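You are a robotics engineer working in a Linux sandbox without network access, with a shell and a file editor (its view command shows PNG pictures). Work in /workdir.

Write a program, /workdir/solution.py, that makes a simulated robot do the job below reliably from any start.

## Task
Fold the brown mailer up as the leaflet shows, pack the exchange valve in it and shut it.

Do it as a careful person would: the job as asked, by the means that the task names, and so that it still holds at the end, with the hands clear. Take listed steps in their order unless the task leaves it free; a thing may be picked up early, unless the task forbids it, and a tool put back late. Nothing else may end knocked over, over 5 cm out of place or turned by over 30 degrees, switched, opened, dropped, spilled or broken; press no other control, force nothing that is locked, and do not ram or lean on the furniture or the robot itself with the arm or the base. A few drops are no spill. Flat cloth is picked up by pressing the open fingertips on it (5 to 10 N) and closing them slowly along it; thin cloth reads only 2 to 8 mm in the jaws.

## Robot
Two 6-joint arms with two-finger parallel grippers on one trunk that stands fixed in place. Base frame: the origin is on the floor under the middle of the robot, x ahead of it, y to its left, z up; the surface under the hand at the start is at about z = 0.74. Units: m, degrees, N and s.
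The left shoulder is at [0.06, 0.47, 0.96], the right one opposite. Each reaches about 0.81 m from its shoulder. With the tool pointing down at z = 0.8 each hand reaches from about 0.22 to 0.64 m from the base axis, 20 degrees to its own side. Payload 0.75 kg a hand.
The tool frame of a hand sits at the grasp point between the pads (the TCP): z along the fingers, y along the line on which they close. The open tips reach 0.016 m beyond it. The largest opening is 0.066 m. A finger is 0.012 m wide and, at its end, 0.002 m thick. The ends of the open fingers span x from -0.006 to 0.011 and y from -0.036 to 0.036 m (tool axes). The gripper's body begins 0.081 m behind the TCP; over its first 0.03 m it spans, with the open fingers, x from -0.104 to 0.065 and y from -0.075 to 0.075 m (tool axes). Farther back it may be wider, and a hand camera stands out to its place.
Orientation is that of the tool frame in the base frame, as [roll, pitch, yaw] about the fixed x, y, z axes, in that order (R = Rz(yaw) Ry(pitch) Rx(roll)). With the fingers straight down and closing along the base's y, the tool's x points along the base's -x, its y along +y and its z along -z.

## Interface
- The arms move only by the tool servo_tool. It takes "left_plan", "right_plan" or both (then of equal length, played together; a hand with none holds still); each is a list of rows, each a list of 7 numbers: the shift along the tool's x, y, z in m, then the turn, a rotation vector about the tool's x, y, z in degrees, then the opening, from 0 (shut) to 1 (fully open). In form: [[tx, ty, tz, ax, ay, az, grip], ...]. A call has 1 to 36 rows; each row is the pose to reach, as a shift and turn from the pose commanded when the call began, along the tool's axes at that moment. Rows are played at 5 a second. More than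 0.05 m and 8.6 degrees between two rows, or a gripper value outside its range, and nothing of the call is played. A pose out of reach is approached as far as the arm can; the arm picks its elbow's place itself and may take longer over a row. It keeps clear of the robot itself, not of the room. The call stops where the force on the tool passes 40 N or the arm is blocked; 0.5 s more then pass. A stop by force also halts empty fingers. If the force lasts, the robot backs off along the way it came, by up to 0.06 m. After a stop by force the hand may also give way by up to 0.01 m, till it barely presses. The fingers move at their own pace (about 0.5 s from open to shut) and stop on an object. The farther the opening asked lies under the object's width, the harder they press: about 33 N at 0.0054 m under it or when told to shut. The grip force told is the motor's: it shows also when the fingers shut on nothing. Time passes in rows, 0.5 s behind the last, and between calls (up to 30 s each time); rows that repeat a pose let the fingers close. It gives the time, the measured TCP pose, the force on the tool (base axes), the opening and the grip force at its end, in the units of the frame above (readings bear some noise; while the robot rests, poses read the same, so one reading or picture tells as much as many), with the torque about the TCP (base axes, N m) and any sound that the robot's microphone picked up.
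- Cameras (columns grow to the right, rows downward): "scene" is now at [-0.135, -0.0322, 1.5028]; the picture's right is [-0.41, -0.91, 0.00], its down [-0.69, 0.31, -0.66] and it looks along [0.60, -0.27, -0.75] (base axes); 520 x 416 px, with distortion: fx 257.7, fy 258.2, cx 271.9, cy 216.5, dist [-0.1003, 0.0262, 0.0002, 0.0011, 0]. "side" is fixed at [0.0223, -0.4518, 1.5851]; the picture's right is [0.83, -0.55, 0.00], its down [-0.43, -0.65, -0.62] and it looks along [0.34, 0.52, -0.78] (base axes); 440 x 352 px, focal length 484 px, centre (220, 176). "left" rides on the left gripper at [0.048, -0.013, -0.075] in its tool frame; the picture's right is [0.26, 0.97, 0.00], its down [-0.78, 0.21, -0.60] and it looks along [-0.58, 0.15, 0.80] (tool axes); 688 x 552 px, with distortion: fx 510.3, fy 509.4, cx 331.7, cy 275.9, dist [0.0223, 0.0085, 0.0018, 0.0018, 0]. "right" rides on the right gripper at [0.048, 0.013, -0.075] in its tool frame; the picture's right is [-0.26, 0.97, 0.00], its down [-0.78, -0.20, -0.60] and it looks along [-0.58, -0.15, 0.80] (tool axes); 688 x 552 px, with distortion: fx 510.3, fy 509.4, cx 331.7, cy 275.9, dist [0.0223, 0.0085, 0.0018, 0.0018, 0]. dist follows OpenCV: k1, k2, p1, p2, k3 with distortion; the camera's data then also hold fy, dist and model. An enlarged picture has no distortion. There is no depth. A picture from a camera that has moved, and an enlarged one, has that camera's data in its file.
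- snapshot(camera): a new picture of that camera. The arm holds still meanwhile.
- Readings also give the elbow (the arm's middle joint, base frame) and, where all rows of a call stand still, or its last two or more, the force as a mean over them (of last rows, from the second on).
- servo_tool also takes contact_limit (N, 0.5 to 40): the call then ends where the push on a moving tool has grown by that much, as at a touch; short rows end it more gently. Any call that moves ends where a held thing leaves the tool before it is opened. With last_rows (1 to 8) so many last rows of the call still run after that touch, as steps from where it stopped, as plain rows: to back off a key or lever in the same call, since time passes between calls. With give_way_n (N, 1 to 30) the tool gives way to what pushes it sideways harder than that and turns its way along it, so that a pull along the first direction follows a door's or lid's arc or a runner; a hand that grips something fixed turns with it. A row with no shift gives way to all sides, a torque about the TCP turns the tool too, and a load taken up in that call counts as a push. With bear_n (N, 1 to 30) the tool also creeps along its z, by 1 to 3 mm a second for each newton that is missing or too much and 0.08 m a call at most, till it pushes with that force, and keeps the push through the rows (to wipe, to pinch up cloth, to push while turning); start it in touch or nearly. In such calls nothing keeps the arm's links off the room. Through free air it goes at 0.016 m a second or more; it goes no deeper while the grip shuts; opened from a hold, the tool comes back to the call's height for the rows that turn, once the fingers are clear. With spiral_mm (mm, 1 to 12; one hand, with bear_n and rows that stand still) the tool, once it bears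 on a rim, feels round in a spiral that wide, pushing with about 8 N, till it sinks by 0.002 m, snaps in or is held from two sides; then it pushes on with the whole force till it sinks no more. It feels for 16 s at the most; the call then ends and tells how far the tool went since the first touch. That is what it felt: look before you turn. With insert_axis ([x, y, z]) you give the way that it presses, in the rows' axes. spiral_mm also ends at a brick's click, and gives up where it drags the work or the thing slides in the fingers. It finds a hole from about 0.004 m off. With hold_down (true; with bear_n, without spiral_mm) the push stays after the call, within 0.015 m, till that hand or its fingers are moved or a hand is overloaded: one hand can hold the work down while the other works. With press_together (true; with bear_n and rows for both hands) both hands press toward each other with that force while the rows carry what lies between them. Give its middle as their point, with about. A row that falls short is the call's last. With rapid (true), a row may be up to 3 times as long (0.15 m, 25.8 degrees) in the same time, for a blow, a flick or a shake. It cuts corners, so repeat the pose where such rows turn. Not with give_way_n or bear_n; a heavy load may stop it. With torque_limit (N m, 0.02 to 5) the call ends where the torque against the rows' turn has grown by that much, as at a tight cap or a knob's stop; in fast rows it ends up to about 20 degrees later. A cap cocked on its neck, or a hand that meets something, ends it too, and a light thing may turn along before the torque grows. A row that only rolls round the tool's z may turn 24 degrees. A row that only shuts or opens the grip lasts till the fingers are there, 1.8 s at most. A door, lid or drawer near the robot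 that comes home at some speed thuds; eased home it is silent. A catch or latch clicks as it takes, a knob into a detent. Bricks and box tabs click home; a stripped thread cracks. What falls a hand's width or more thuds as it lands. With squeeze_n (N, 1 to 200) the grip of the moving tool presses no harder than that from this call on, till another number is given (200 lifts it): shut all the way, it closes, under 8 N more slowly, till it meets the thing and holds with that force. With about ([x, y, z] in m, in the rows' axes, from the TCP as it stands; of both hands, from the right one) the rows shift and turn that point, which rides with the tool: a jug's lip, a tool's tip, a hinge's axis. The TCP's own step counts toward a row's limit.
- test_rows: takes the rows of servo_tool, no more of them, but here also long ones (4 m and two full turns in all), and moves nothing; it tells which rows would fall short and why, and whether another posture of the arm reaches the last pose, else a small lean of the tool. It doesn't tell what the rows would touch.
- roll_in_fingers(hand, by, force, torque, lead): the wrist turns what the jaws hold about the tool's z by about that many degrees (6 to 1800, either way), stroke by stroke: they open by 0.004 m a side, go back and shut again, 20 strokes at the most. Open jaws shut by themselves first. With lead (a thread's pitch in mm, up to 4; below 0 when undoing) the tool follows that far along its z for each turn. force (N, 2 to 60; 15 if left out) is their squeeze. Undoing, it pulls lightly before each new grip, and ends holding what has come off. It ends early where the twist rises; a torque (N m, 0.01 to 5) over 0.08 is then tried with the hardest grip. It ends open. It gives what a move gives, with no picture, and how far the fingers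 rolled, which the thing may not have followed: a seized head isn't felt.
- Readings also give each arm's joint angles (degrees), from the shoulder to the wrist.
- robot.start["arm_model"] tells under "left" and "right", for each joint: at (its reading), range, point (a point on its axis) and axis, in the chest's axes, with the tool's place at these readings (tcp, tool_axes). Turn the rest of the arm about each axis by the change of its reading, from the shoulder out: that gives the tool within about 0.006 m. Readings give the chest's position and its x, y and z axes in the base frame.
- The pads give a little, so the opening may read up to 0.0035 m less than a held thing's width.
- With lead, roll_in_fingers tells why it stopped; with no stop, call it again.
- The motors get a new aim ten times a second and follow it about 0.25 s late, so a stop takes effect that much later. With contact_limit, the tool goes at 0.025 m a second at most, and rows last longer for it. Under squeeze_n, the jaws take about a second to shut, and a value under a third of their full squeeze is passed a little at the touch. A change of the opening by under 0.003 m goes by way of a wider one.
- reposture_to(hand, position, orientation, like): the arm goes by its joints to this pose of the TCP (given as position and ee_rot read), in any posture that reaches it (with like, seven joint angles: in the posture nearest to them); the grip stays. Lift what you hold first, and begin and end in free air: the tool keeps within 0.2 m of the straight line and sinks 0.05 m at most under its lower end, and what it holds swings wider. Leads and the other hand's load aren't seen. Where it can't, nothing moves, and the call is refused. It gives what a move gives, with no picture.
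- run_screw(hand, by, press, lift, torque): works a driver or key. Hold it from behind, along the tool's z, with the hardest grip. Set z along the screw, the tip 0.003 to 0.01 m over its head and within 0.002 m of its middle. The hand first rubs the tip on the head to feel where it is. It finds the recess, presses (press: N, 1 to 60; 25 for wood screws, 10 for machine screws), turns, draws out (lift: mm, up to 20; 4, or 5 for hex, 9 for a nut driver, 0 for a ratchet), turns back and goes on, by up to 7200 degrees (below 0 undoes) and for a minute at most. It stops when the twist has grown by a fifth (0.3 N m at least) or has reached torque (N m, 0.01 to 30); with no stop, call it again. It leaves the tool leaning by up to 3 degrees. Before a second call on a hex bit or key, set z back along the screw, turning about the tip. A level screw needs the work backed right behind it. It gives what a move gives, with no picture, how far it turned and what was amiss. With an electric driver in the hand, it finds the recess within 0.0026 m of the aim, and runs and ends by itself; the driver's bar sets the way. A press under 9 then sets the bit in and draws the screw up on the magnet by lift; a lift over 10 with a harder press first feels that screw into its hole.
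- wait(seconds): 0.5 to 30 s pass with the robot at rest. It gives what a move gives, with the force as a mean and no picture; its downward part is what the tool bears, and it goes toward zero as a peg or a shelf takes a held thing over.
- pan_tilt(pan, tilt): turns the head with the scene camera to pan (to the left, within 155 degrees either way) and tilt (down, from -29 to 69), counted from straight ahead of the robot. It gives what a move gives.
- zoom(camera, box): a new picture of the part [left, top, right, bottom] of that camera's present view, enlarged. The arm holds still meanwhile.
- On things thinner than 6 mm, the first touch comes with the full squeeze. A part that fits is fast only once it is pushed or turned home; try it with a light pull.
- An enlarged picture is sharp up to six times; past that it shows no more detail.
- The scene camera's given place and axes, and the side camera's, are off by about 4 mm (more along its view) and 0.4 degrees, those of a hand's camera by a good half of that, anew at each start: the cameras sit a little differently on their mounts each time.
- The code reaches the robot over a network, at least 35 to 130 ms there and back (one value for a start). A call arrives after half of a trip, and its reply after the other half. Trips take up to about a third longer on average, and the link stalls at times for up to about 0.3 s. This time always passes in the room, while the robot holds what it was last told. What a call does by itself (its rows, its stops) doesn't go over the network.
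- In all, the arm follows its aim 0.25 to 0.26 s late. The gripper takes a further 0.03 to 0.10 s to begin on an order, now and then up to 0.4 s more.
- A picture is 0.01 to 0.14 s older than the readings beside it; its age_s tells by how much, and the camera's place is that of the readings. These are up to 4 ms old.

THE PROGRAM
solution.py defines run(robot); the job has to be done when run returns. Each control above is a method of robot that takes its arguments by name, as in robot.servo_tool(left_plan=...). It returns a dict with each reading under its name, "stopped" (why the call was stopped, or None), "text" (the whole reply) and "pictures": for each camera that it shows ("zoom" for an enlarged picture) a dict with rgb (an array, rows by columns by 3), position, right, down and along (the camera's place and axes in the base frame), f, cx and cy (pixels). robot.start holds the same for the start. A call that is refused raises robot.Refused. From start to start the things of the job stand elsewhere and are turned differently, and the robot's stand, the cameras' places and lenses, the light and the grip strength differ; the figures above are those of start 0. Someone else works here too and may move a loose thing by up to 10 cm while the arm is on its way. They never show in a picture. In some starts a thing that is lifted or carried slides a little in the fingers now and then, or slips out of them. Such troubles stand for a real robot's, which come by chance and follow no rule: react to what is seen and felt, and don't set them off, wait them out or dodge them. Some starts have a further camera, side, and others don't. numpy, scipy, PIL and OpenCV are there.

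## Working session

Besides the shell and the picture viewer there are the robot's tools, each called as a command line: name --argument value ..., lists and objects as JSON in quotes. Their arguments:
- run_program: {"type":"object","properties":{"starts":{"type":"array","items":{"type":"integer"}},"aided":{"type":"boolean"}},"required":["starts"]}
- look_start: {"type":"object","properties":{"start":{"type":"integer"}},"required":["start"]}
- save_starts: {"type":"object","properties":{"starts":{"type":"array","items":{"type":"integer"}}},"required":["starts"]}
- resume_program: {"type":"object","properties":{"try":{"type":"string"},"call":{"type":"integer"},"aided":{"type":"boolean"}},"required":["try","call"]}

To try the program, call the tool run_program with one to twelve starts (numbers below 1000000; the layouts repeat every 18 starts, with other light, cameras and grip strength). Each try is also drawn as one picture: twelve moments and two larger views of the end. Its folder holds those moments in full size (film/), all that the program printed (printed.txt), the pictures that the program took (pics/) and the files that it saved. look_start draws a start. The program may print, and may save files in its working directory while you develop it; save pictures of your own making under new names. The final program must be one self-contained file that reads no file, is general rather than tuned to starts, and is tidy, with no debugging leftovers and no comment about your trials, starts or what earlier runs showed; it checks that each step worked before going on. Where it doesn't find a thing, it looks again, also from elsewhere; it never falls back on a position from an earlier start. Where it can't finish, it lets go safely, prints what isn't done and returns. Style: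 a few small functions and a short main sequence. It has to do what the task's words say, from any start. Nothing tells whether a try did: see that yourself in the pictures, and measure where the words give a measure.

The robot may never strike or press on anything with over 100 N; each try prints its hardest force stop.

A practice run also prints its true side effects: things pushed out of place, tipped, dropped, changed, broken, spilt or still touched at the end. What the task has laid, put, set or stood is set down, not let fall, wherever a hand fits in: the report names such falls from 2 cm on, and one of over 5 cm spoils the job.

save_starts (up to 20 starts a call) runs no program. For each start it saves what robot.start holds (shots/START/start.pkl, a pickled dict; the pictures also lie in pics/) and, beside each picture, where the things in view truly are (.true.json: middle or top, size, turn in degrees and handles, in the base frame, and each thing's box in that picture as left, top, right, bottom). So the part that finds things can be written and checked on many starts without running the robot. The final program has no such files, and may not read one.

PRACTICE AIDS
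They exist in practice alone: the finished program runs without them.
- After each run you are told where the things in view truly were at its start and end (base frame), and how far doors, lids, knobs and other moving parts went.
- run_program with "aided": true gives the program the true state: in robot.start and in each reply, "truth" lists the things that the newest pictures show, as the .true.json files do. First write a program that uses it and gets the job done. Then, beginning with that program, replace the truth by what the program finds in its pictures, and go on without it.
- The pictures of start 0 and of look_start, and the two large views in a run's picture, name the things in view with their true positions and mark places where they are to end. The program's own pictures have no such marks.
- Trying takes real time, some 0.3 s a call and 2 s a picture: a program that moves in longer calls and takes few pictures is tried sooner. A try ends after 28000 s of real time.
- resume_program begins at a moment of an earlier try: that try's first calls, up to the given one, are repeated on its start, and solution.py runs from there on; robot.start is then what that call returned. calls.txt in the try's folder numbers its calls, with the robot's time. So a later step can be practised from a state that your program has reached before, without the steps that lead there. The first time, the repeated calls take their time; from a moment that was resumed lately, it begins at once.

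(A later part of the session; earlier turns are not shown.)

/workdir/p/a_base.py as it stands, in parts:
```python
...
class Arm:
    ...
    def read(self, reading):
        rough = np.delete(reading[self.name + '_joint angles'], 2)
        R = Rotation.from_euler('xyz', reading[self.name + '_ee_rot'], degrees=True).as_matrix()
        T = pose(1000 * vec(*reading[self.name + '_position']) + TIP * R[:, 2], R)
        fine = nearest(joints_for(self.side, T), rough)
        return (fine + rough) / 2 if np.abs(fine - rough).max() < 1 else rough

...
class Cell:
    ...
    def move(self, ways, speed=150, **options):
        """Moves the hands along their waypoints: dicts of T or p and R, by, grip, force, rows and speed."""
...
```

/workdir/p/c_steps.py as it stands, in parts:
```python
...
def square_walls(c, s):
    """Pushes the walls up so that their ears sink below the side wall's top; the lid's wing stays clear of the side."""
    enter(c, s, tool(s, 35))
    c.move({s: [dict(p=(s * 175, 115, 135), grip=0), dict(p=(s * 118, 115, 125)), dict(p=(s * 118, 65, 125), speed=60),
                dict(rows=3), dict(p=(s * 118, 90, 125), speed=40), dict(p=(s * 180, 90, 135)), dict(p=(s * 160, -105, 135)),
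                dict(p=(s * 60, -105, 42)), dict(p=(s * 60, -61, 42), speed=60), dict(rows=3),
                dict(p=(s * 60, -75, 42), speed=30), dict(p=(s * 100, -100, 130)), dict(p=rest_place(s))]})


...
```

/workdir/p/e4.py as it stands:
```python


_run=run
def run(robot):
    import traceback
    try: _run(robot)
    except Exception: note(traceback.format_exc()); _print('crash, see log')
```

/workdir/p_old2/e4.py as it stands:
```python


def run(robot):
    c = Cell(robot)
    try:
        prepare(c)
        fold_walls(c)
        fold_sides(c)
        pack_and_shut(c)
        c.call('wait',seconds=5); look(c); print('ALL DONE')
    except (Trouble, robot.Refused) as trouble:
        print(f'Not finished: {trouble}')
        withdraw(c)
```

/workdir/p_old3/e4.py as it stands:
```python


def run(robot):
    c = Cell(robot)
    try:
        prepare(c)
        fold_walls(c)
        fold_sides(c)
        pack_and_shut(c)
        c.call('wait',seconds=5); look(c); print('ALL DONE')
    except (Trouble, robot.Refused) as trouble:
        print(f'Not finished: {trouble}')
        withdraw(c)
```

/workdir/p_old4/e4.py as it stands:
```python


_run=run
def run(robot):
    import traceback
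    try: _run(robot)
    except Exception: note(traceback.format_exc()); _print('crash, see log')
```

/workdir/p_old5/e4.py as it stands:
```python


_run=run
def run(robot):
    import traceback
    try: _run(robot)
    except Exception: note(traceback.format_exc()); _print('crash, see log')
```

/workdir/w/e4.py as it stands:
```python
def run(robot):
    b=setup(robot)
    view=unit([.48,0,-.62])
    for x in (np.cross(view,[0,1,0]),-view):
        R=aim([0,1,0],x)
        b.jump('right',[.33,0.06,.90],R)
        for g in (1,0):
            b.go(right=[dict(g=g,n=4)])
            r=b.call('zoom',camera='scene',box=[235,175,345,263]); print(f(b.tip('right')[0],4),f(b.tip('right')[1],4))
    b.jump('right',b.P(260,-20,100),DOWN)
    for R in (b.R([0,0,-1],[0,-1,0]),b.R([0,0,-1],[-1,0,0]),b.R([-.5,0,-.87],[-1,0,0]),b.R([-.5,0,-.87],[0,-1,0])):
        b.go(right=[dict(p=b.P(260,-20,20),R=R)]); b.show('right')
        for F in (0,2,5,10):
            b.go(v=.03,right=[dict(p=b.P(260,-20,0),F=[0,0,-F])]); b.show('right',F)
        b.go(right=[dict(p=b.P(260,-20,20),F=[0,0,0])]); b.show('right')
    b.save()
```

```bash
cd /workdir && cat p/b_sight.py p/b_survey.py
```

```text
# ---------------------------------------------------------------- sight

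SLAB_EDGE, SLAB_TOP = 180, 835      # the robot's own slab, which hides the near edge of the table
SLOTS = [np.array([(89.6, 19), (94, 19), (94, 43.6), (89.6, 43.6)]) * (x, y) for x in SIDES for y in SIDES]
MAP_SIZE = 320


def panel_map():
    """The flat blank at two pixels to the mm: the number of the panel there, or -1."""
    numbers = np.full((4 * MAP_SIZE, 4 * MAP_SIZE), -1, np.int16)
    for number, outline in [(k, p[3]) for k, p in enumerate(PANELS.values())] + [(-1, slot) for slot in SLOTS]:
        cv2.fillPoly(numbers, [np.round(2 * (outline + MAP_SIZE)).astype(np.int32)], number)
    return numbers


PANEL_MAP = panel_map()


def panel_at(points):
    cell = np.clip(np.round(2 * (points[..., :2] + MAP_SIZE)), 0, 4 * MAP_SIZE - 1).astype(int)
    return PANEL_MAP[cell[..., 1], cell[..., 0]]


def rim():
    """Points along all edges: their panel, place, direction, outward direction and the crease they lie on."""
    names, rows = list(PANELS), []
    for own, loop in [(k, p[3]) for k, p in enumerate(PANELS.values())] + [(0, slot) for slot in SLOTS]:
        for a, b in zip(loop, np.roll(loop, -1, 0)):
            along, count = unit(b - a), round(np.linalg.norm(b - a) / 5)
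            for p in a + (b - a) * (np.arange(count)[:, None] + .5) / count:
                out = along[::-1] * (1, -1)
                out *= 1 if panel_at(p - 1.5 * out) == own else -1
                other = panel_at(p + out)
                joined = other >= 0 and PANELS[names[max(own, other)]][0] == names[min(own, other)]
                rows.append((own, p, along, out, max(own, other) if joined else 0))
    return [np.array(column) for column in zip(*rows)]


RIM_PANEL, RIM, RIM_ALONG, RIM_OUT, RIM_CREASE = rim()


class Picture:
    """A picture without distortion, and the pose of its camera in the base frame."""

    def __init__(self, data, correction=np.eye(4)):
        self.f, self.centre, rgb = data['f'], vec(data['cx'], data['cy']) - .5, np.asarray(data['rgb'])
        if 'dist' in data:
            lens = np.array([(self.f, 0, self.centre[0]), (0, self.f, self.centre[1]), (0, 0, 1)])
            rgb = cv2.undistort(rgb, lens + np.diag([0, data['fy'] - self.f, 0]), vec(*data['dist']), None, lens)
        axes = Rotation.from_matrix(np.column_stack([data['right'], data['down'], data['along']])).as_matrix()
        self.pose = pose(1000 * vec(*data['position']), axes) @ correction
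        red, _, blue = cv2.split(cv2.GaussianBlur(rgb.astype(np.float32), (0, 0), .7))
        brown = np.clip(((red - blue) / (red + blue + 20) - .09) / .06, 0, 1)
        card = np.median(red[(brown == 1) & (red > 70)]) if (brown * red).max() > 70 else 160
        dark = cv2.morphologyEx((red < .27 * card).astype(np.uint8), cv2.MORPH_OPEN, np.ones((7, 7)))
        clear = 1 - cv2.dilate(dark, np.ones((7, 7)))
        self.layers = np.dstack([red / card, blue / card, brown, clear]).astype(np.float32)

    def pixels(self, points, camera):
        local = (points - camera[:3, 3]) @ camera[:3, :3]
        return self.centre + self.f * local[..., :2] / np.maximum(local[..., 2:], 1)

    def from_above(self, image, grid):
        """Samples one of the picture's layers at a grid of points in the base frame."""
        return cv2.remap(image, self.pixels(grid, self.pose).astype(np.float32), None, cv2.INTER_LINEAR)


class Outline:
    """Those of the mailer's edges that a camera would see."""

    def __init__(self, picture, camera, box, angles):
        self.picture, self.chosen = picture, slice(None)
        frames = self.frames(box, angles)
        back = np.linalg.inv(frames)
        eyes = back[:, :3] @ camera[:, 3]
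        self.flat = np.c_[RIM, CARD * (eyes[RIM_PANEL, 2] > CARD / 2), np.ones(len(RIM))]
        points = self.points(frames)
        rays = (points @ back[:, :3, :3].transpose(0, 2, 1)) + back[:, None, :3, 3] - eyes[:, None]
        part = (CARD / 2 - eyes[:, None, 2]) / (rays[..., 2] + 1e-9)
        number = np.arange(len(PANELS))[:, None]
        hidden = (panel_at(eyes[:, None] + part[..., None] * rays) == number) & (part > 0) & (part < .997)
        eye = camera[:3, 3]
        behind_slab = (eye + (points - eye) * ((SLAB_TOP - eye[2]) / (points[:, 2:] - eye[2])))[:, 0] < SLAB_EDGE + 8
        bent = np.array([abs(angles.get(name, 0)) > 35 or name == 'bottom' for name in PANELS])
        self.at = picture.pixels(points, camera)
        along, out = (picture.pixels(points + (frames[RIM_PANEL, :3, :2] @ way[..., None])[..., 0], camera) - self.at
                      for way in (RIM_ALONG, RIM_OUT))
        normal = along[:, ::-1] * (1, -1) / (np.linalg.norm(along, axis=1, keepdims=True) + 1e-9)
        normal *= np.sign((normal * out).sum(1, keepdims=True))
        self.chosen = (~(hidden & (number != RIM_PANEL)).any(0) & bent[RIM_CREASE]
                       & ~(behind_slab & (points[:, 2] < SLAB_TOP))
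                       & (self.at > 3).all(1) & (self.at < vec(*picture.layers.shape[1::-1]) - 4).all(1))
        self.at, self.normal = self.at[self.chosen], normal[self.chosen]

    @staticmethod
    def frames(box, angles):
        return box @ np.array([folded(name, angles) for name in PANELS])

    def points(self, frames):
        return (frames[RIM_PANEL[self.chosen], :3] @ self.flat[self.chosen, :, None])[..., 0]

    def moved(self, camera, box, angles):
        """How many pixels each point moves outward when the model changes to this."""
        return ((self.picture.pixels(self.points(self.frames(box, angles)), camera) - self.at) * self.normal).sum(1)

    def search(self, reach):
        """Looks across each edge for the rim of brown card: how far out it is, how plain, and if the view is clear."""
        if not len(self.at):
            return np.zeros((3, 0))
        step = max(.5, reach / 16)
        offsets = np.arange(-round(reach / step) - 3, round(reach / step) + 4) * step
        line = cv2.remap(self.picture.layers, (self.at[:, None] + self.normal[:, None] * offsets[:, None])
                         .astype(np.float32), None, cv2.INTER_LINEAR)
        inside, outside = (line[:, 1:-5] + line[:, :-6]) / 2, (line[:, 5:-1] + line[:, 6:]) / 2
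        clear = inside[..., 3] * outside[..., 3]
        strength = np.linalg.norm((inside - outside)[..., :2], axis=2) * inside[..., 2] * clear
        if reach > 10:
            strength = (inside[..., 2] - outside[..., 2]).clip(0) * clear
        offsets = offsets[3:-3]
        best = (strength * np.exp(-(offsets / reach) ** 2)).argmax(1)[:, None]
        peak = np.take_along_axis(strength, best, 1)
        near = (strength - .6 * peak).clip(0) * (np.abs(offsets - offsets[best]) <= 3 * step) + 1e-12
        return near @ offsets / near.sum(1), peak[:, 0], clear[:, len(offsets) // 2]

    def support(self, reach=2):
        """For each point, from -1 (no edge is there) to 1 (one is); 0 where the robot is in the way."""
        _, strength, clear = self.search(reach)
        return np.clip(np.log((strength + .01) / .11), -1, 1) * clear


def fit(pictures, model, spread, reaches, x=None):
    """Changes the numbers x until the model's edges lie on those in the pictures.

    model(x) gives (camera, box, angles) for each picture; spread tells how far each number may be from zero.
    """
    x = np.zeros(len(spread)) if x is None else x
    for reach in reaches:
        outlines = [Outline(picture, *view) for picture, view in zip(pictures, model(x))]
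        gap, strength, _ = np.hstack([outline.search(reach) for outline in outlines])
        slopes = np.column_stack([np.hstack([outline.moved(*view) for outline, view in zip(outlines, model(x + d))])
                                  for d in .1 * np.eye(len(x))]) / .1
        noise, change = max(.6, reach / 5), np.zeros(len(x))
        for _ in range(4):
            weight = np.clip(strength / .25, 0, 1) ** 2 / (noise ** 2 + (gap - slopes @ change) ** 2) / 4
            change = np.linalg.solve(slopes.T * weight @ slopes + np.diag(spread ** -2),
                                     slopes.T * weight @ gap - x / spread ** 2)
        x = x + change
    return x


def agreement(pictures, views):
    """The share of the model's edges in clear view that the pictures show."""
    support = np.hstack([Outline(picture, *view).support() for picture, view in zip(pictures, views)])
    return (support > 0).sum() / max(100, (support != 0).sum())


def grid(frame, size, step, height):
    """Rows of points on a level square round a frame's origin."""
    x, y = np.meshgrid(*[np.arange(-round(size / step), round(size / step) + 1) * step] * 2)
    return carry(frame, np.dstack([x, y, np.full(x.shape, height)]))


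def silhouette(picture, frame, solids, size, step, height):
    """What some solids, given by their corners in a frame, hide of the grid there."""
    eye, half = carry(np.linalg.inv(frame), picture.pose[:3, 3]), round(size / step)
    shape = np.zeros((2 * half + 1, 2 * half + 1), np.uint8)
    for corners in solids:
        p = eye + (corners - eye) * (height - eye[2]) / (corners[:, 2:] - eye[2])
        cv2.fillConvexPoly(shape, cv2.convexHull(np.round(8 * (p[:, :2] / step + half)).astype(np.int32)), 1, shift=3)
    return shape


def match(picture, image, pattern, near, reach, step, height, yaws):
    """Where a pattern, seen from above, fits a layer of the picture best; and how well, up to 1."""
    best = (-np.inf, None)
    for yaw in yaws:
        frame = place(*near, yaw)
        shape = pattern(frame).astype(np.float32)
        points = grid(frame, reach + step * (len(shape) // 2), step, height)
        scores = cv2.matchTemplate(picture.from_above(image, points), shape, cv2.TM_CCORR) / shape.clip(0).sum()
        _, score, _, at = cv2.minMaxLoc(scores)
        if score > best[0]:
            best = score, frame @ pose((*(vec(*at) - len(scores) // 2) * step, 0))
    return best[::-1]


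def solids(angles):
    return [carry(folded(name, angles), [(*p, z) for p in outline for z in (0, CARD)])
            for name, (*_, outline) in PANELS.items()]


def search_mailer(picture, angles):
    """Finds the mailer by the shape that it hides of the table."""
    def pattern(frame):
        shape = silhouette(picture, frame, parts, 390, 6, CARD)
        return 2.0 * shape - cv2.dilate(shape, np.ones((7, 7)))

    parts = solids(angles)
    return match(picture, picture.layers[..., 2].copy(), pattern, (340, 80), 300, 6, CARD, range(-150, -29, 3))


def block(xs, ys, zs):
    return np.array([(x, y, z) for x in xs for y in ys for z in zs], float)


def search_valve(picture):
    """Finds the valve by its two white end blocks and its blue body."""
    def pattern(frame):
        tops, ends, body = (silhouette(picture, frame, parts, 95, step, 30) for parts in (
            [block((s * 44, s * 66), (-25, 25), (46,)) for s in SIDES],
            [block((s * 44, s * 66), (-25, 25), (0, 46)) for s in SIDES], [block((-42, -20), (-15, 15), (15, 42))]))
        white = (tops + ends * (1 - body)) / 2
        around = cv2.dilate(ends, np.ones((2 * round(5 / step) + 1,) * 2)) - ends
        return np.dstack([white - around * white.sum() / around.sum(), body * (1 - tops)])

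    red, blue, *_ = cv2.split(picture.layers)
    image = np.dstack([np.minimum(red, blue), np.clip(((blue - red) / (blue + red + .1) - .2) / .2, 0, 1)])
    where, yaws = place(420, -100, 0), np.arange(0, 360, 6)
    for reach, step in ((340, 4), (20, 2), (4, 1)):
        where, quality = match(picture, image, pattern, where[:2, 3], reach, step, 30, yaws)
        yaws = heading(where) + np.arange(-6, 7) * step / 2
    return where, quality


def shifted(box, x):
    return box @ pose((x[0], x[1], 0), rz(x[2]))


def score(pictures, box, angles, reach=2):
    return sum(Outline(picture, picture.pose, box, angles).support(reach).sum() for picture in pictures)


def cover(picture, box, angles):
    """How many square cm of brown the model covers in a picture, less those of anything else."""
    image = (2 * picture.layers[..., 2] - 1) * picture.layers[..., 3]
    return .16 * (picture.from_above(image, grid(box, 400, 4, CARD)) * silhouette(picture, box, solids(angles), 400, 4, CARD)).sum()


def scan(pictures, box, angles, name, span):
    """The angle of one crease, within a span round the present one, at which the pictures show most edges."""
    step = 2 if name in ('back', 'lid') else 3
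    tried = [a for a in angles[name] + step * np.arange(-(span // step), span // step + 1) if -45 < a < 135]
    return max(tried, key=lambda a: score(pictures, box, {**angles, name: a}, 3) - .08 * abs(a - angles[name]))


def refine(pictures, box, angles, loose, reaches):
    """Fits the mailer's place and its creases; those named in loose may change more than the others."""
    names = list(PANELS)[1:]

    def state(x):
        return shifted(box, x), {name: angles[name] + change for name, change in zip(names, x[3:])}

    spread = vec(20, 20, 10, *[8 if name in loose else 1.5 for name in names])
    return state(fit(pictures, lambda x: [(p.pose, *state(x)) for p in pictures], spread, reaches))


def track(pictures, box, angles, guesses):
    """Follows the mailer from how it last was; each guess tells how some creases may have changed since."""
    found = []
    for guess in guesses:
        now = {**angles, **guess}
        here = shifted(box, fit(pictures, lambda x: [(p.pose, shifted(box, x), now) for p in pictures],
                                vec(20, 20, 10), (20, 12, 8, 5, 3)))
        for name in [*guess, *guess]:
            now[name] = scan(pictures, here, now, name, 18)
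        found.append(refine(pictures, here, now, guess, (8, 6, 4, 3, 2, 2)))
    return max(found, key=lambda state: score(pictures, *state) + cover(pictures[0], *state))


# ---------------------------------------------------------------- looking

OVERVIEW = (140, 110, 400, 318)
VIEWS = ((35, -5, 125, -20, 25, -90), (35, 15, 120, -85, -15, -55), (80, 15, 115, -80, 40, -140),
         (55, 25, 70, -25, 95, -70), (50, 30, 70, 10, 90, 25), (85, -5, 110, -20, 70, 10), (85, 15, 120, 75, -50, 90))


def zoom(c, box):
    return Picture(c.call('zoom', camera='scene', box=[int(v) for v in box])['pictures']['zoom'], c.head)


def close_up(c):
    """A picture that the mailer nearly fills."""
    extent = np.mgrid[-240:241:480, -130:291:420, 0:1].reshape(3, -1).T
    if c.angles['back'] > 45:
        extent = np.array([(-240, -100, 0), (240, -100, 0), (-150, 100, 240), (150, 100, 240)])
    at = OVERVIEW[:2] + c.overview.pixels(carry(c.box, extent), c.overview.pose) / 2
    middle, half = (at.max(0) + at.min(0)) / 2, max(np.ptp(at, axis=0) / (10, 8)) * vec(5, 4)
    return zoom(c, np.r_[middle - half, middle + half])


def find(c, name, search, least):
    """Searches the table for a thing; failing that, once more with the arms drawn back and in a wider view."""
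    c.overview = zoom(c, OVERVIEW)
    where, quality = search(c.overview)
    if quality < least:
        for s in SIDES:
            c.jump(s, place(330, -430 * s, -90) @ pose((0, 0, 260), tool(s)))
        where, quality = search(zoom(c, (70, 60, 470, 380)))
    if quality < least:
        raise Trouble(f'the {name} is not to be seen')
    return where


def find_mailer(c):
    c.box = find(c, 'mailer', lambda picture: search_mailer(picture, c.angles), .55)


def find_valve(c):
    c.valve = find(c, 'valve', search_valve, .33)
    return np.linalg.inv(c.box) @ c.valve


def look(c, *guesses):
    """Brings the mailer's place and creases up to date; if it is not near where it was, it is searched for."""
    for lost in (False, True):
        if lost:
            find_mailer(c)
        picture = close_up(c)
        box, angles = track([picture], c.box, c.angles, guesses or [{}])
        if agreement([picture], [(picture.pose, box, angles)]) > .65:
            c.box, c.angles = box, angles
            return
    raise Trouble('the mailer does not look as it should')


def survey(c):
    """Finds the blank, and corrects the scene camera's pose by its known shape."""
    for s in SIDES:
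        enter(c, s, tool(s, 25))
    c.call('pan_tilt', pan=0, tilt=52)
    find_mailer(c)
    pictures = [c.overview, close_up(c)]

    def model(x):
        return [(p.pose @ pose(x[3:6], turn(x[6:])), shifted(c.box, x), {}) for p in pictures]

    x = fit(pictures, model, vec(50, 50, 20, 4, 4, 6, .4, .4, .4), (12, 8, 5, 3, 2, 2))
    c.box, c.head = shifted(c.box, x), pose(x[3:6], turn(x[6:]))


def calibrate(c, side):
    """Finds how an arm's readings differ from the truth, from its hand camera's pictures of the flat blank."""
    arm, pictures, postures, blank = c.arms[side], [], [], c.box
    arm.offset, arm.base = np.zeros(6), np.eye(4)
    for q in VIEWS:
        c.jump(side, chain(side, q)[0], q[4] < 0)
        postures.append(arm.read(c.call('wait', seconds=.7)))
        pictures.append(Picture(c.call('snapshot', camera=arm.name)['pictures'][arm.name]))
    mounts = [np.linalg.inv(chain(side, q)[0]) @ p.pose for q, p in zip(postures, pictures)]

    def model(x):
        arm.offset = x[:6]
        arm.base = pose(shoulder(side) + x[6:9], turn((*x[9:11], 0))) @ pose(-shoulder(side))
        return [(arm.true_pose(q) @ mount @ pose(x[11:14], turn(x[14:])), blank, {})
                for q, mount in zip(postures, mounts)]

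    spread = vec(3, 1, 1, 4, 4, 4, 10, 10, 4, .4, .4, 2.5, 2.5, 2.5, .25, .25, .25)
    quality = agreement(pictures, model(fit(pictures, model, spread, (90, 70, 50, 35, 24, 16, 10, 6, 4, 3, 2, 2))))
    c.jump(side, place(345, -290 * side, -90) @ pose((0, 0, 200), tool(side, 25)))
    look(c)
    note('calibrated %d q%.2f off%s shift%s'%(side,quality,f(arm.offset,1),f(arm.true_pose(arm.q)[:3,3]-chain(side,arm.q+arm.offset)[0][:3,3],1)))
    return quality > .7 and apart(blank, c.box) < 3


def apart(a, b):
    """How far two places of the mailer lie apart, at its side walls."""
    return np.linalg.norm(carry(a - b, [(-200, 0, 0), (200, 0, 0)]), axis=1).max()
```

```bash
cd /workdir && cat runs/073_start22/log.txt | cut -c1-220; cat w/st2.py; cat w/dry.py; ls w; nproc; free -g
```

```text
resume 070_start22:122
123 resumed off[-1.1,1.8,-0.1] front=88 back=85 Lfe=-13 Lbe=88 Lw~2 Rfe=-13 Rbe=-20
128 front off[-1.1,1.8,-0.1] front=77 Lfe=154 |l err[0,-2,0] F[2,4,-2] w0.0
129 held off[-2.1,1.8,-0.1]  |l err[1,-2,1] F[0,3,-2] w0.0
132 LOOK [420,4,-93] q0.97 {Lw+5} off[-0.3,0.6,-0.0] Lfe=91
done: fold the left ears in
136 back off[0.7,0.7,0.2] Rbe=153 |r err[1,1,0] F[3,-3,3] w0.1
137 held off[0.7,1.7,0.2]  |r err[0,2,0] F[2,-2,2] w0.1
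140 front off[1.7,1.7,-0.0] front=76 back=82 Rfe=154 Rbe=91 |r err[1,-1,-1] F[0,2,2] w0.1
141 held off[1.7,1.7,-0.0] Rfe=156 |r err[1,-2,-2] F[0,1,2] w0.1
144 LOOK [421,2,-93] q0.98 {Lw+4} off[-0.1,0.4,-0.1] Rfe=92
done: fold the right ears in
150 push off[-0.1,0.4,0.1]  |l err[1,-1,0] F[-11,-2,6] w40.4 |r err[-1,-1,-1] F[12,-4,22] w0.1
151 lifted o0 t8 i4 tab x221.0 z14.5 f76 b82 ears 91 88 w39.6 tips[-111,-7,111] F[-2,-4,0] off[-0.1,1.4,-0.8] 
154 LOOK [423,2,-94] q0.98 {Lt-9 Li+8 Lw+4} off[-0.1,0.9,-0.2] Lt=8 Li=4
159 push off[-1.1,0.9,0.0]  |l err[14,-7,1] F[-3,-3,3] w39.4 |r err[0,0,-1] F[9,-3,20] w0.1
160 lifted o61 t20 i12 tab x123.7 z118.1 f76 b82 ears 91 87 w39.7 tips[-113,-6,111] F[-2,-4,1] off[-2.1,0.8,-0.2] 
163 LOOK [423,4,-94] q0.97 {Li-4 Lw+4} off[0.1,-0.1,-0.2] Lo=28 Lt=11 Li=7
168 squared o28 t11 i7 tab x195.8 z75.7 f89 b92 ears 91 88 w0.0 tips[-290,-16,200] F[-1,-4,0] off[-0.9,0.9,-0.2] UNSEEN
170 outer up o89 t18 i12 tab x68.4 z117.6 f89 b76 ears 91 89 w0.0 tips[-77,-30,102] F[-1,-3,1] off[5.5,9.3,-4.7] 
171 arc o91 t68 i24 tab x32.3 z58.7 f89 b78 ears 94 100 w0.0 tips[-77,-29,63] F[-3,-6,18] off[4.5,9.2,-4.7] 
173 bar o91 t71 i38 tab x35.2 z41.4 f88 b80 ears 109 98 w0.0 tips[-77,-29,60] F[-4,-3,23] off[4.5,9.2,-4.8] 
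176 LOOK [432,-1,-98] q0.94 {Lt-6 Li+8} off[0.3,1.3,-0.2] front~88 back~80 Lo=52 Lt=39 Li=22 Lw=8
180 up o90 t52 i27 tab x34.4 z74.7 f88 b81 ears 91 92 w65.7 tips[-92,-33,63] F[-4,-3,1] off[-0.6,1.2,-0.2] 
181 pinch o90 t72 i108 tab x92.1 z2.4 f88 b83 ears 90 90 w8.7 tips[-97,-29,20] F[7,6,0] off[-2.6,0.9,-0.2] 
183 slid o90 t72 i108 tab x92.2 z2.4 f88 b83 ears 90 90 w8.7 tips[-97,-29,20] F[0,-2,14] off[-2.6,0.9,0.1] 
184 slid o90 t72 i108 tab x92.1 z2.3 f88 b83 ears 90 90 w8.7 tips[-97,-28,20] F[-1,-1,23] off[-2.6,0.9,0.1] 
185 slid o90 t73 i107 tab x92.2 z2.2 f88 b83 ears 90 90 w8.7 tips[-97,-28,20] F[-3,-3,28] off[-2.6,0.9,0.1] 
186 slid o90 t75 i106 tab x92.2 z2.1 f88 b83 ears 90 90 w8.7 tips[-97,-28,19] F[-4,-5,29] off[-2.6,0.9,0.1] 
187 rocked o90 t78 i102 tab x92.1 z1.6 f88 b84 ears 90 90 w9.2 tips[-97,-28,19] F[-8,-7,21] off[-2.6,0.9,0.1] 
188 open o90 t77 i102 tab x91.0 z1.8 f88 b84 ears 90 90 w20.0 tips[-95,-32,19] F[3,4,-1] off[-2.6,0.9,0.1] 
   [189 heard: click, click]
189 pressed o90 t87 i94 tab x92.1 z0.7 f88 b84 ears 90 90 w0.0 tips[-88,-25,62] F[1,0,25] off[-2.6,0.9,0.1] 
192 LOOK [433,2,-98] q0.96 {Lfe-11 Lbe+9 Lt+9 Li-9} off[0.3,1.2,-0.3] back~84 Lfe=90 Lbe=90 Lo=90 Lt=86 Li=93
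done: roll the left side into its slots
198 grip off[0.3,1.2,-0.3]  |r err[1,0,-1] F[0,0,6] w34.7
import sys,pickle,glob
exec(open('/workdir/p/a_base.py').read())
def states(d):
    o=open(glob.glob('/workdir/runs/'+d)[0]+'/states.pkl','rb'); out={}; last=None
    try:
        while 1:
            k,s,r=pickle.load(o)
            if r and 'left_position' in r: last=r
            if last is None: continue
            c=Cell.__new__(Cell); arms,rest=pickle.loads(s); vars(c).update(rest); c.arms={}
            for h in SIDES: a=Arm.__new__(Arm); vars(a).update(arms[h]); c.arms[h]=a
            c.reading=last; out[k]=c
    except EOFError: pass
    return out
I=lambda v:np.round(v).astype(int).tolist()
if __name__=='__main__':
    S=states(sys.argv[1])
    for n in range(int(sys.argv[2]),int(sys.argv[3])+1):
        c=S[n]; m=c.truth['brown mailer'] if hasattr(c,'truth') else {}
        print(n,*['%s aim%s err%s F%s'%(NAME[h][0],I(c.aim(h)[:3,3]),I(c.tips(h)[:3,3]-c.aim(h)[:3,3]),I(c.box[:3,:3].T@c.reading[NAME[h]+'_force'])) for h in SIDES],m.get('centre'),m.get('yaw'),*(['b%d l%d f%d'%tuple(c.truth[k]['now'] for k in('back wall','lid','front wall'))] if m else []))
# dry run: python w/dry.py [start] [filter]
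import sys,pickle,inspect,json,glob; sys.path.insert(0,'/workdir/w')
import clear
from scipy.spatial import cKDTree
exec(''.join(open(f).read() for f in ['/workdir/p/a_base.py','/workdir/p/c_steps.py','/workdir/p/d_main.py']))
exec('def apart'+open('/workdir/p/b_survey.py').read().split('def apart')[1].split('\n\n\n')[0])
import os; DRIFT=eval(os.environ.get('DRIFT','0'))
K=int(sys.argv[1]); ONLY=sys.argv[2:] 
st=pickle.load(open('/workdir/shots/%d/start.pkl'%K,'rb')); LOG={}; TR={}
for fn in glob.glob(f'/workdir/shots/{K}/pics/*.true.json'):
    j=json.load(open(fn)); j=j if isinstance(j,list) else j.get('things',j); TR.update({t['name']:t for t in j})
P_=lambda n:place(1000*TR[n]['centre'][0],1000*TR[n]['centre'][1],TR[n]['yaw'])
class Rob:
    start=st; Refused=KeyError
    def __getattr__(s,n): return lambda **k:{'stopped':None,'text':'click'}
Cell.tips=Cell.aim; Cell.width=lambda c,s:35 if JOB[0].endswith(('valve','aside')) else 9 if JOB[0].startswith('roll_') else 2
JOB=['']; MOV=[()]; _o=Arm.order
def order(a):
    c=C
    if ONLY and not any(w in JOB[0] for w in ONLY): return _o(a)
    fn=[f.function for f in inspect.stack(0) if f.filename=='<string>']
    L=LOG.setdefault((JOB[0][:26],a.side,'F' if a.q[4]<0 else 'N'),dict(q=[],step=0,near={})); L['q'].append(a.q)
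    if 'jump' not in fn: L['step']=max(L['step'],abs(a.q-getattr(a,'prev',a.q)).max())
    a.prev=a.q; at=np.round(c.aim(a.side)[:3,3]).astype(int).tolist()
    def near(k,d):
        if d<L['near'].get(k,(99,))[0]: L['near'][k]=(d,at)
    G=lambda b:{k:carry(b.true_pose(b.q),v[::5]) for k,v in clear.gripper(b.side,b.grip).items()}
    g=G(a); W=np.vstack(list(g.values())); near('slab',np.hypot(np.maximum(W[:,0]-176,0),np.maximum(W[:,2]-835,0)).min()-8)
    near('leaflet',((610-W[:,0])*.94+(W[:,2]-740)*.34)[abs(W[:,1])<290].min(initial=99))
    if 'valve' not in JOB[0] and c.valve is not None: near('valve',np.linalg.norm((abs(carry(np.linalg.inv(c.valve),W)-(0,0,23))-(66,25,23)).clip(0),axis=1).min())
    B=np.vstack([v for k,v in g.items() if k not in('tip','fing')]); near('table',B[:,2].min()-740)
    Pb=carry(np.linalg.inv(c.box),np.vstack([B,g['fing']]))
    for n in PANELS:
        anc=[n]
        while PANELS[anc[-1]][0]: anc.append(PANELS[anc[-1]][0])
        if any(c.angles[k]>20 for k in anc) and not any(k in MOV[0] for k in anc): near(n if isinstance(n,str) else NAME[n[1]][0].upper()+n[0],clear.pdist(Pb,n,c.angles)+5)
    o=G(c.arms[-a.side]); near('hand',cKDTree(W).query(np.vstack(list(o.values())))[0].min()-8)
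    return _o(a)
Arm.order=order
def survey(c):
    c.box,c.valve=P_('brown mailer'),P_('exchange valve')
    for s in SIDES: c.jump(s,place(345,-290*s,-90)@pose((0,0,200),tool(s,25)))
calibrate=lambda c,s:True
def look(c,*g):
    if g: c.angles.update(g[-1])
    c.angles={k:np.float64(v) for k,v in c.angles.items()}
find_valve=lambda c:np.linalg.inv(c.box)@c.valve; zoom=lambda *a:0; OVERVIEW=0; search_valve=lambda p:(C.valve,1)
f=xyyaw=lambda *a:0
block=lambda xs,ys,zs:np.zeros((1,3))
def fold_side(c,s):
    if os.environ.get('LID'):
        c.angles.update(zip(side_creases(s),SIDE_STATES[4])); return
    for fn,st in ((lift_side,1),(crease_side,2),(roll_side,3),(roll_side,4)):
        JOB[0]='%s %s%d'%(fn.__name__,NAME[s],st); MOV[0]=side_creases(s); fn(c,s); c.angles.update(zip(side_creases(s),SIDE_STATES[st]))
    MOV[0]=()
def ensure(c,job,stage,step,done,tries=0):
    JOB[0]='centre '+job
    if stage: centre(c,*stage)
    if 'shut' in job or 'wing' in job and 'flap' in job or 'pack' in job:
        c.angles['back']=86
        if os.environ.get('LID'): c.box=place(*eval(os.environ['LID']))
    if 'shut' in job and os.environ.get('ST'): c.angles.update(zip(('lid','flap'),eval(os.environ['ST'])))
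    JOB[0]=job; step()
    if 'shut' in job: return
    if 'back wall' in job and DRIFT: c.box=place(*DRIFT)
    if 'aside' in job: c.valve=VALVE_ASIDE
    if 'pack' in job: c.valve=c.box.copy()
    done()
_fold=fold
def fold(c,job,stage,step,goals):
    old=JOB[0],MOV[0]; MOV[0]=[k for k,(l,u) in goals.items() if abs(u-c.angles[k])>25]+(['back','front'] if 'lift the front' in job else ['front'] if 'front wall up' in job else []); _fold(c,job,stage,step,goals); JOB[0],MOV[0]=old
trace=lambda c,w,*a,**k:c.move(w)
tell=peek=fine=note=started=lambda *a:None
C=Cell(Rob())
try:
    prepare(C)
    if not ONLY or 'slide' not in ONLY: fold_walls(C); [fold_side(C,s) for s in SIDES]; pack_and_shut(C)
except Trouble as e: print('TROUBLE',JOB,e,[np.round(a.q) for a in C.arms.values()])
for k,L in LOG.items():
    q=np.array(L['q'])
    if k[0]: print(*k,'q1<%d'%q[:,1].max(),'q3 %d..%d q4 %d..%d q5 %d..%d'%tuple(np.c_[q.min(0),q.max(0)][3:].ravel()),'step',int(L['step']),' '.join('%s %d@%s'%(n,d+{'slab':8,'hand':8}.get(n,0 if n in('leaflet','valve','table') else -5),str(p).replace(' ','')) for n,(d,p) in L['near'].items() if d<(25 if n=="slab" else 14)))
a.png
b.png
blank.pkl
c4.py
cal1.py
cal2.py
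calsel.py
clear.py
d1.txt
d2.txt
data.py
dry.py
e1.py
e2.py
e3.py
e4.py
e5.py
e6.py
e7.py
e8.py
e9.py
fit.py
fr.py
fr2.py
leaf.png
lib.py
lib2.py
lib3.py
m1.py
m2.py
poses.pkl
poses62.pkl
pr.sh
scenes0.png
scenes1.png
scenes2.png
set4.pkl
set4.py
st.py
st2.py
t.py
t1.py
t2.py
t3.py
t4.py
t7.py
t8.py
top.py
v1.py
v10.py
v11.py
v12.py
v13.py
v14.py
v2.py
v3.py
v4.py
v5.py
v6.py
v7.py
v8.py
v9.py
vis.py
z.py
2
               total        used        free      shared  buff/cache   available
Mem:               3           0           3           0           0           3
Swap:              0           0           0
```

```bash
cd /workdir && python - <<'P'
s=open('p/c_steps.py').read()
old="""    c.move({s: [dict(p=(s * 175, 115, 135), grip=0), dict(p=(s * 118, 115, 125)), dict(p=(s * 118, 65, 125), speed=60),
                dict(rows=3), dict(p=(s * 118, 90, 125), speed=40), dict(p=(s * 180, 90, 135)), dict(p=(s * 160, -105, 135)),"""
new="""    c.move({s: [dict(p=(s * 175, 122, 135), grip=0), dict(p=(s * 118, 122, 125)), dict(p=(s * 118, 81, 125), speed=60),
                dict(rows=3), dict(p=(s * 118, 100, 125), speed=40), dict(p=(s * 180, 100, 135)), dict(p=(s * 170, -105, 135)),"""
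assert old in s
open('p/c_steps.py','w').write(s.replace(old,new))
P
python w/dry.py 4 crease | cut -c1-250; for r in 069 070; do ls -ld --time-style=full-iso runs/${r}_*/log.txt runs/${r}_*/calls.txt | awk '{print $7,$9}' | head -20; done
```

```text
crease_side left2 1 N q1<43 q3 27..35 q4 25..54 q5 84..115 step 5 
crease_side left2 -1 N q1<43 q3 36..65 q4 24..62 q5 -99..-80 step 8 Lwing 0@[-118,81,125] front 0@[-60,-72,42] Lfront ear 2@[-60,-66,42]
crease_side left2 -1 F q1<34 q3 -123..-94 q4 -66..-39 q5 -49..-26 step 5 
crease_side right2 -1 N q1<43 q3 27..35 q4 25..54 q5 84..115 step 5 
crease_side right2 1 N q1<43 q3 36..65 q4 24..62 q5 -99..-80 step 8 Rwing 1@[118,81,125] front 0@[60,-83,42] Rfront ear 2@[60,-72,42]
crease_side right2 1 F q1<34 q3 -123..-94 q4 -66..-39 q5 -49..-26 step 5 
00:00:00.000000000 runs/069_start10/calls.txt
22:21:43.898697137 runs/069_start10/log.txt
00:00:00.000000000 runs/069_start15/calls.txt
22:32:23.704794401 runs/069_start15/log.txt
00:00:00.000000000 runs/069_start17/calls.txt
22:30:44.287945283 runs/069_start17/log.txt
00:00:00.000000000 runs/069_start3/calls.txt
22:20:11.576081397 runs/069_start3/log.txt
00:00:00.000000000 runs/069_start7/calls.txt
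22:34:33.943121221 runs/069_start7/log.txt
00:00:00.000000000 runs/069_start8/calls.txt
22:36:41.982074487 runs/069_start8/log.txt
00:00:00.000000000 runs/070_start18/calls.txt
23:34:53.352199198 runs/070_start18/log.txt
00:00:00.000000000 runs/070_start20/calls.txt
23:35:56.002017079 runs/070_start20/log.txt
00:00:00.000000000 runs/070_start22/calls.txt
23:34:44.992552354 runs/070_start22/log.txt
00:00:00.000000000 runs/070_start23/calls.txt
23:35:12.329089243 runs/070_start23/log.txt
00:00:00.000000000 runs/070_start24/calls.txt
23:35:57.628933762 runs/070_start24/log.txt
00:00:00.000000000 runs/070_start27/calls.txt
23:35:51.389994538 runs/070_start27/log.txt
00:00:00.000000000 runs/070_start29/calls.txt
23:39:15.987065148 runs/070_start29/log.txt
00:00:00.000000000 runs/070_start30/calls.txt
23:35:17.416497517 runs/070_start30/log.txt
00:00:00.000000000 runs/070_start32/calls.txt
23:35:51.194268481 runs/070_start32/log.txt
00:00:00.000000000 runs/070_start34/calls.txt
23:36:20.140984686 runs/070_start34/log.txt
```

```bash
cd /workdir && ./mk p/e4.py
```

```text
(no output)
```

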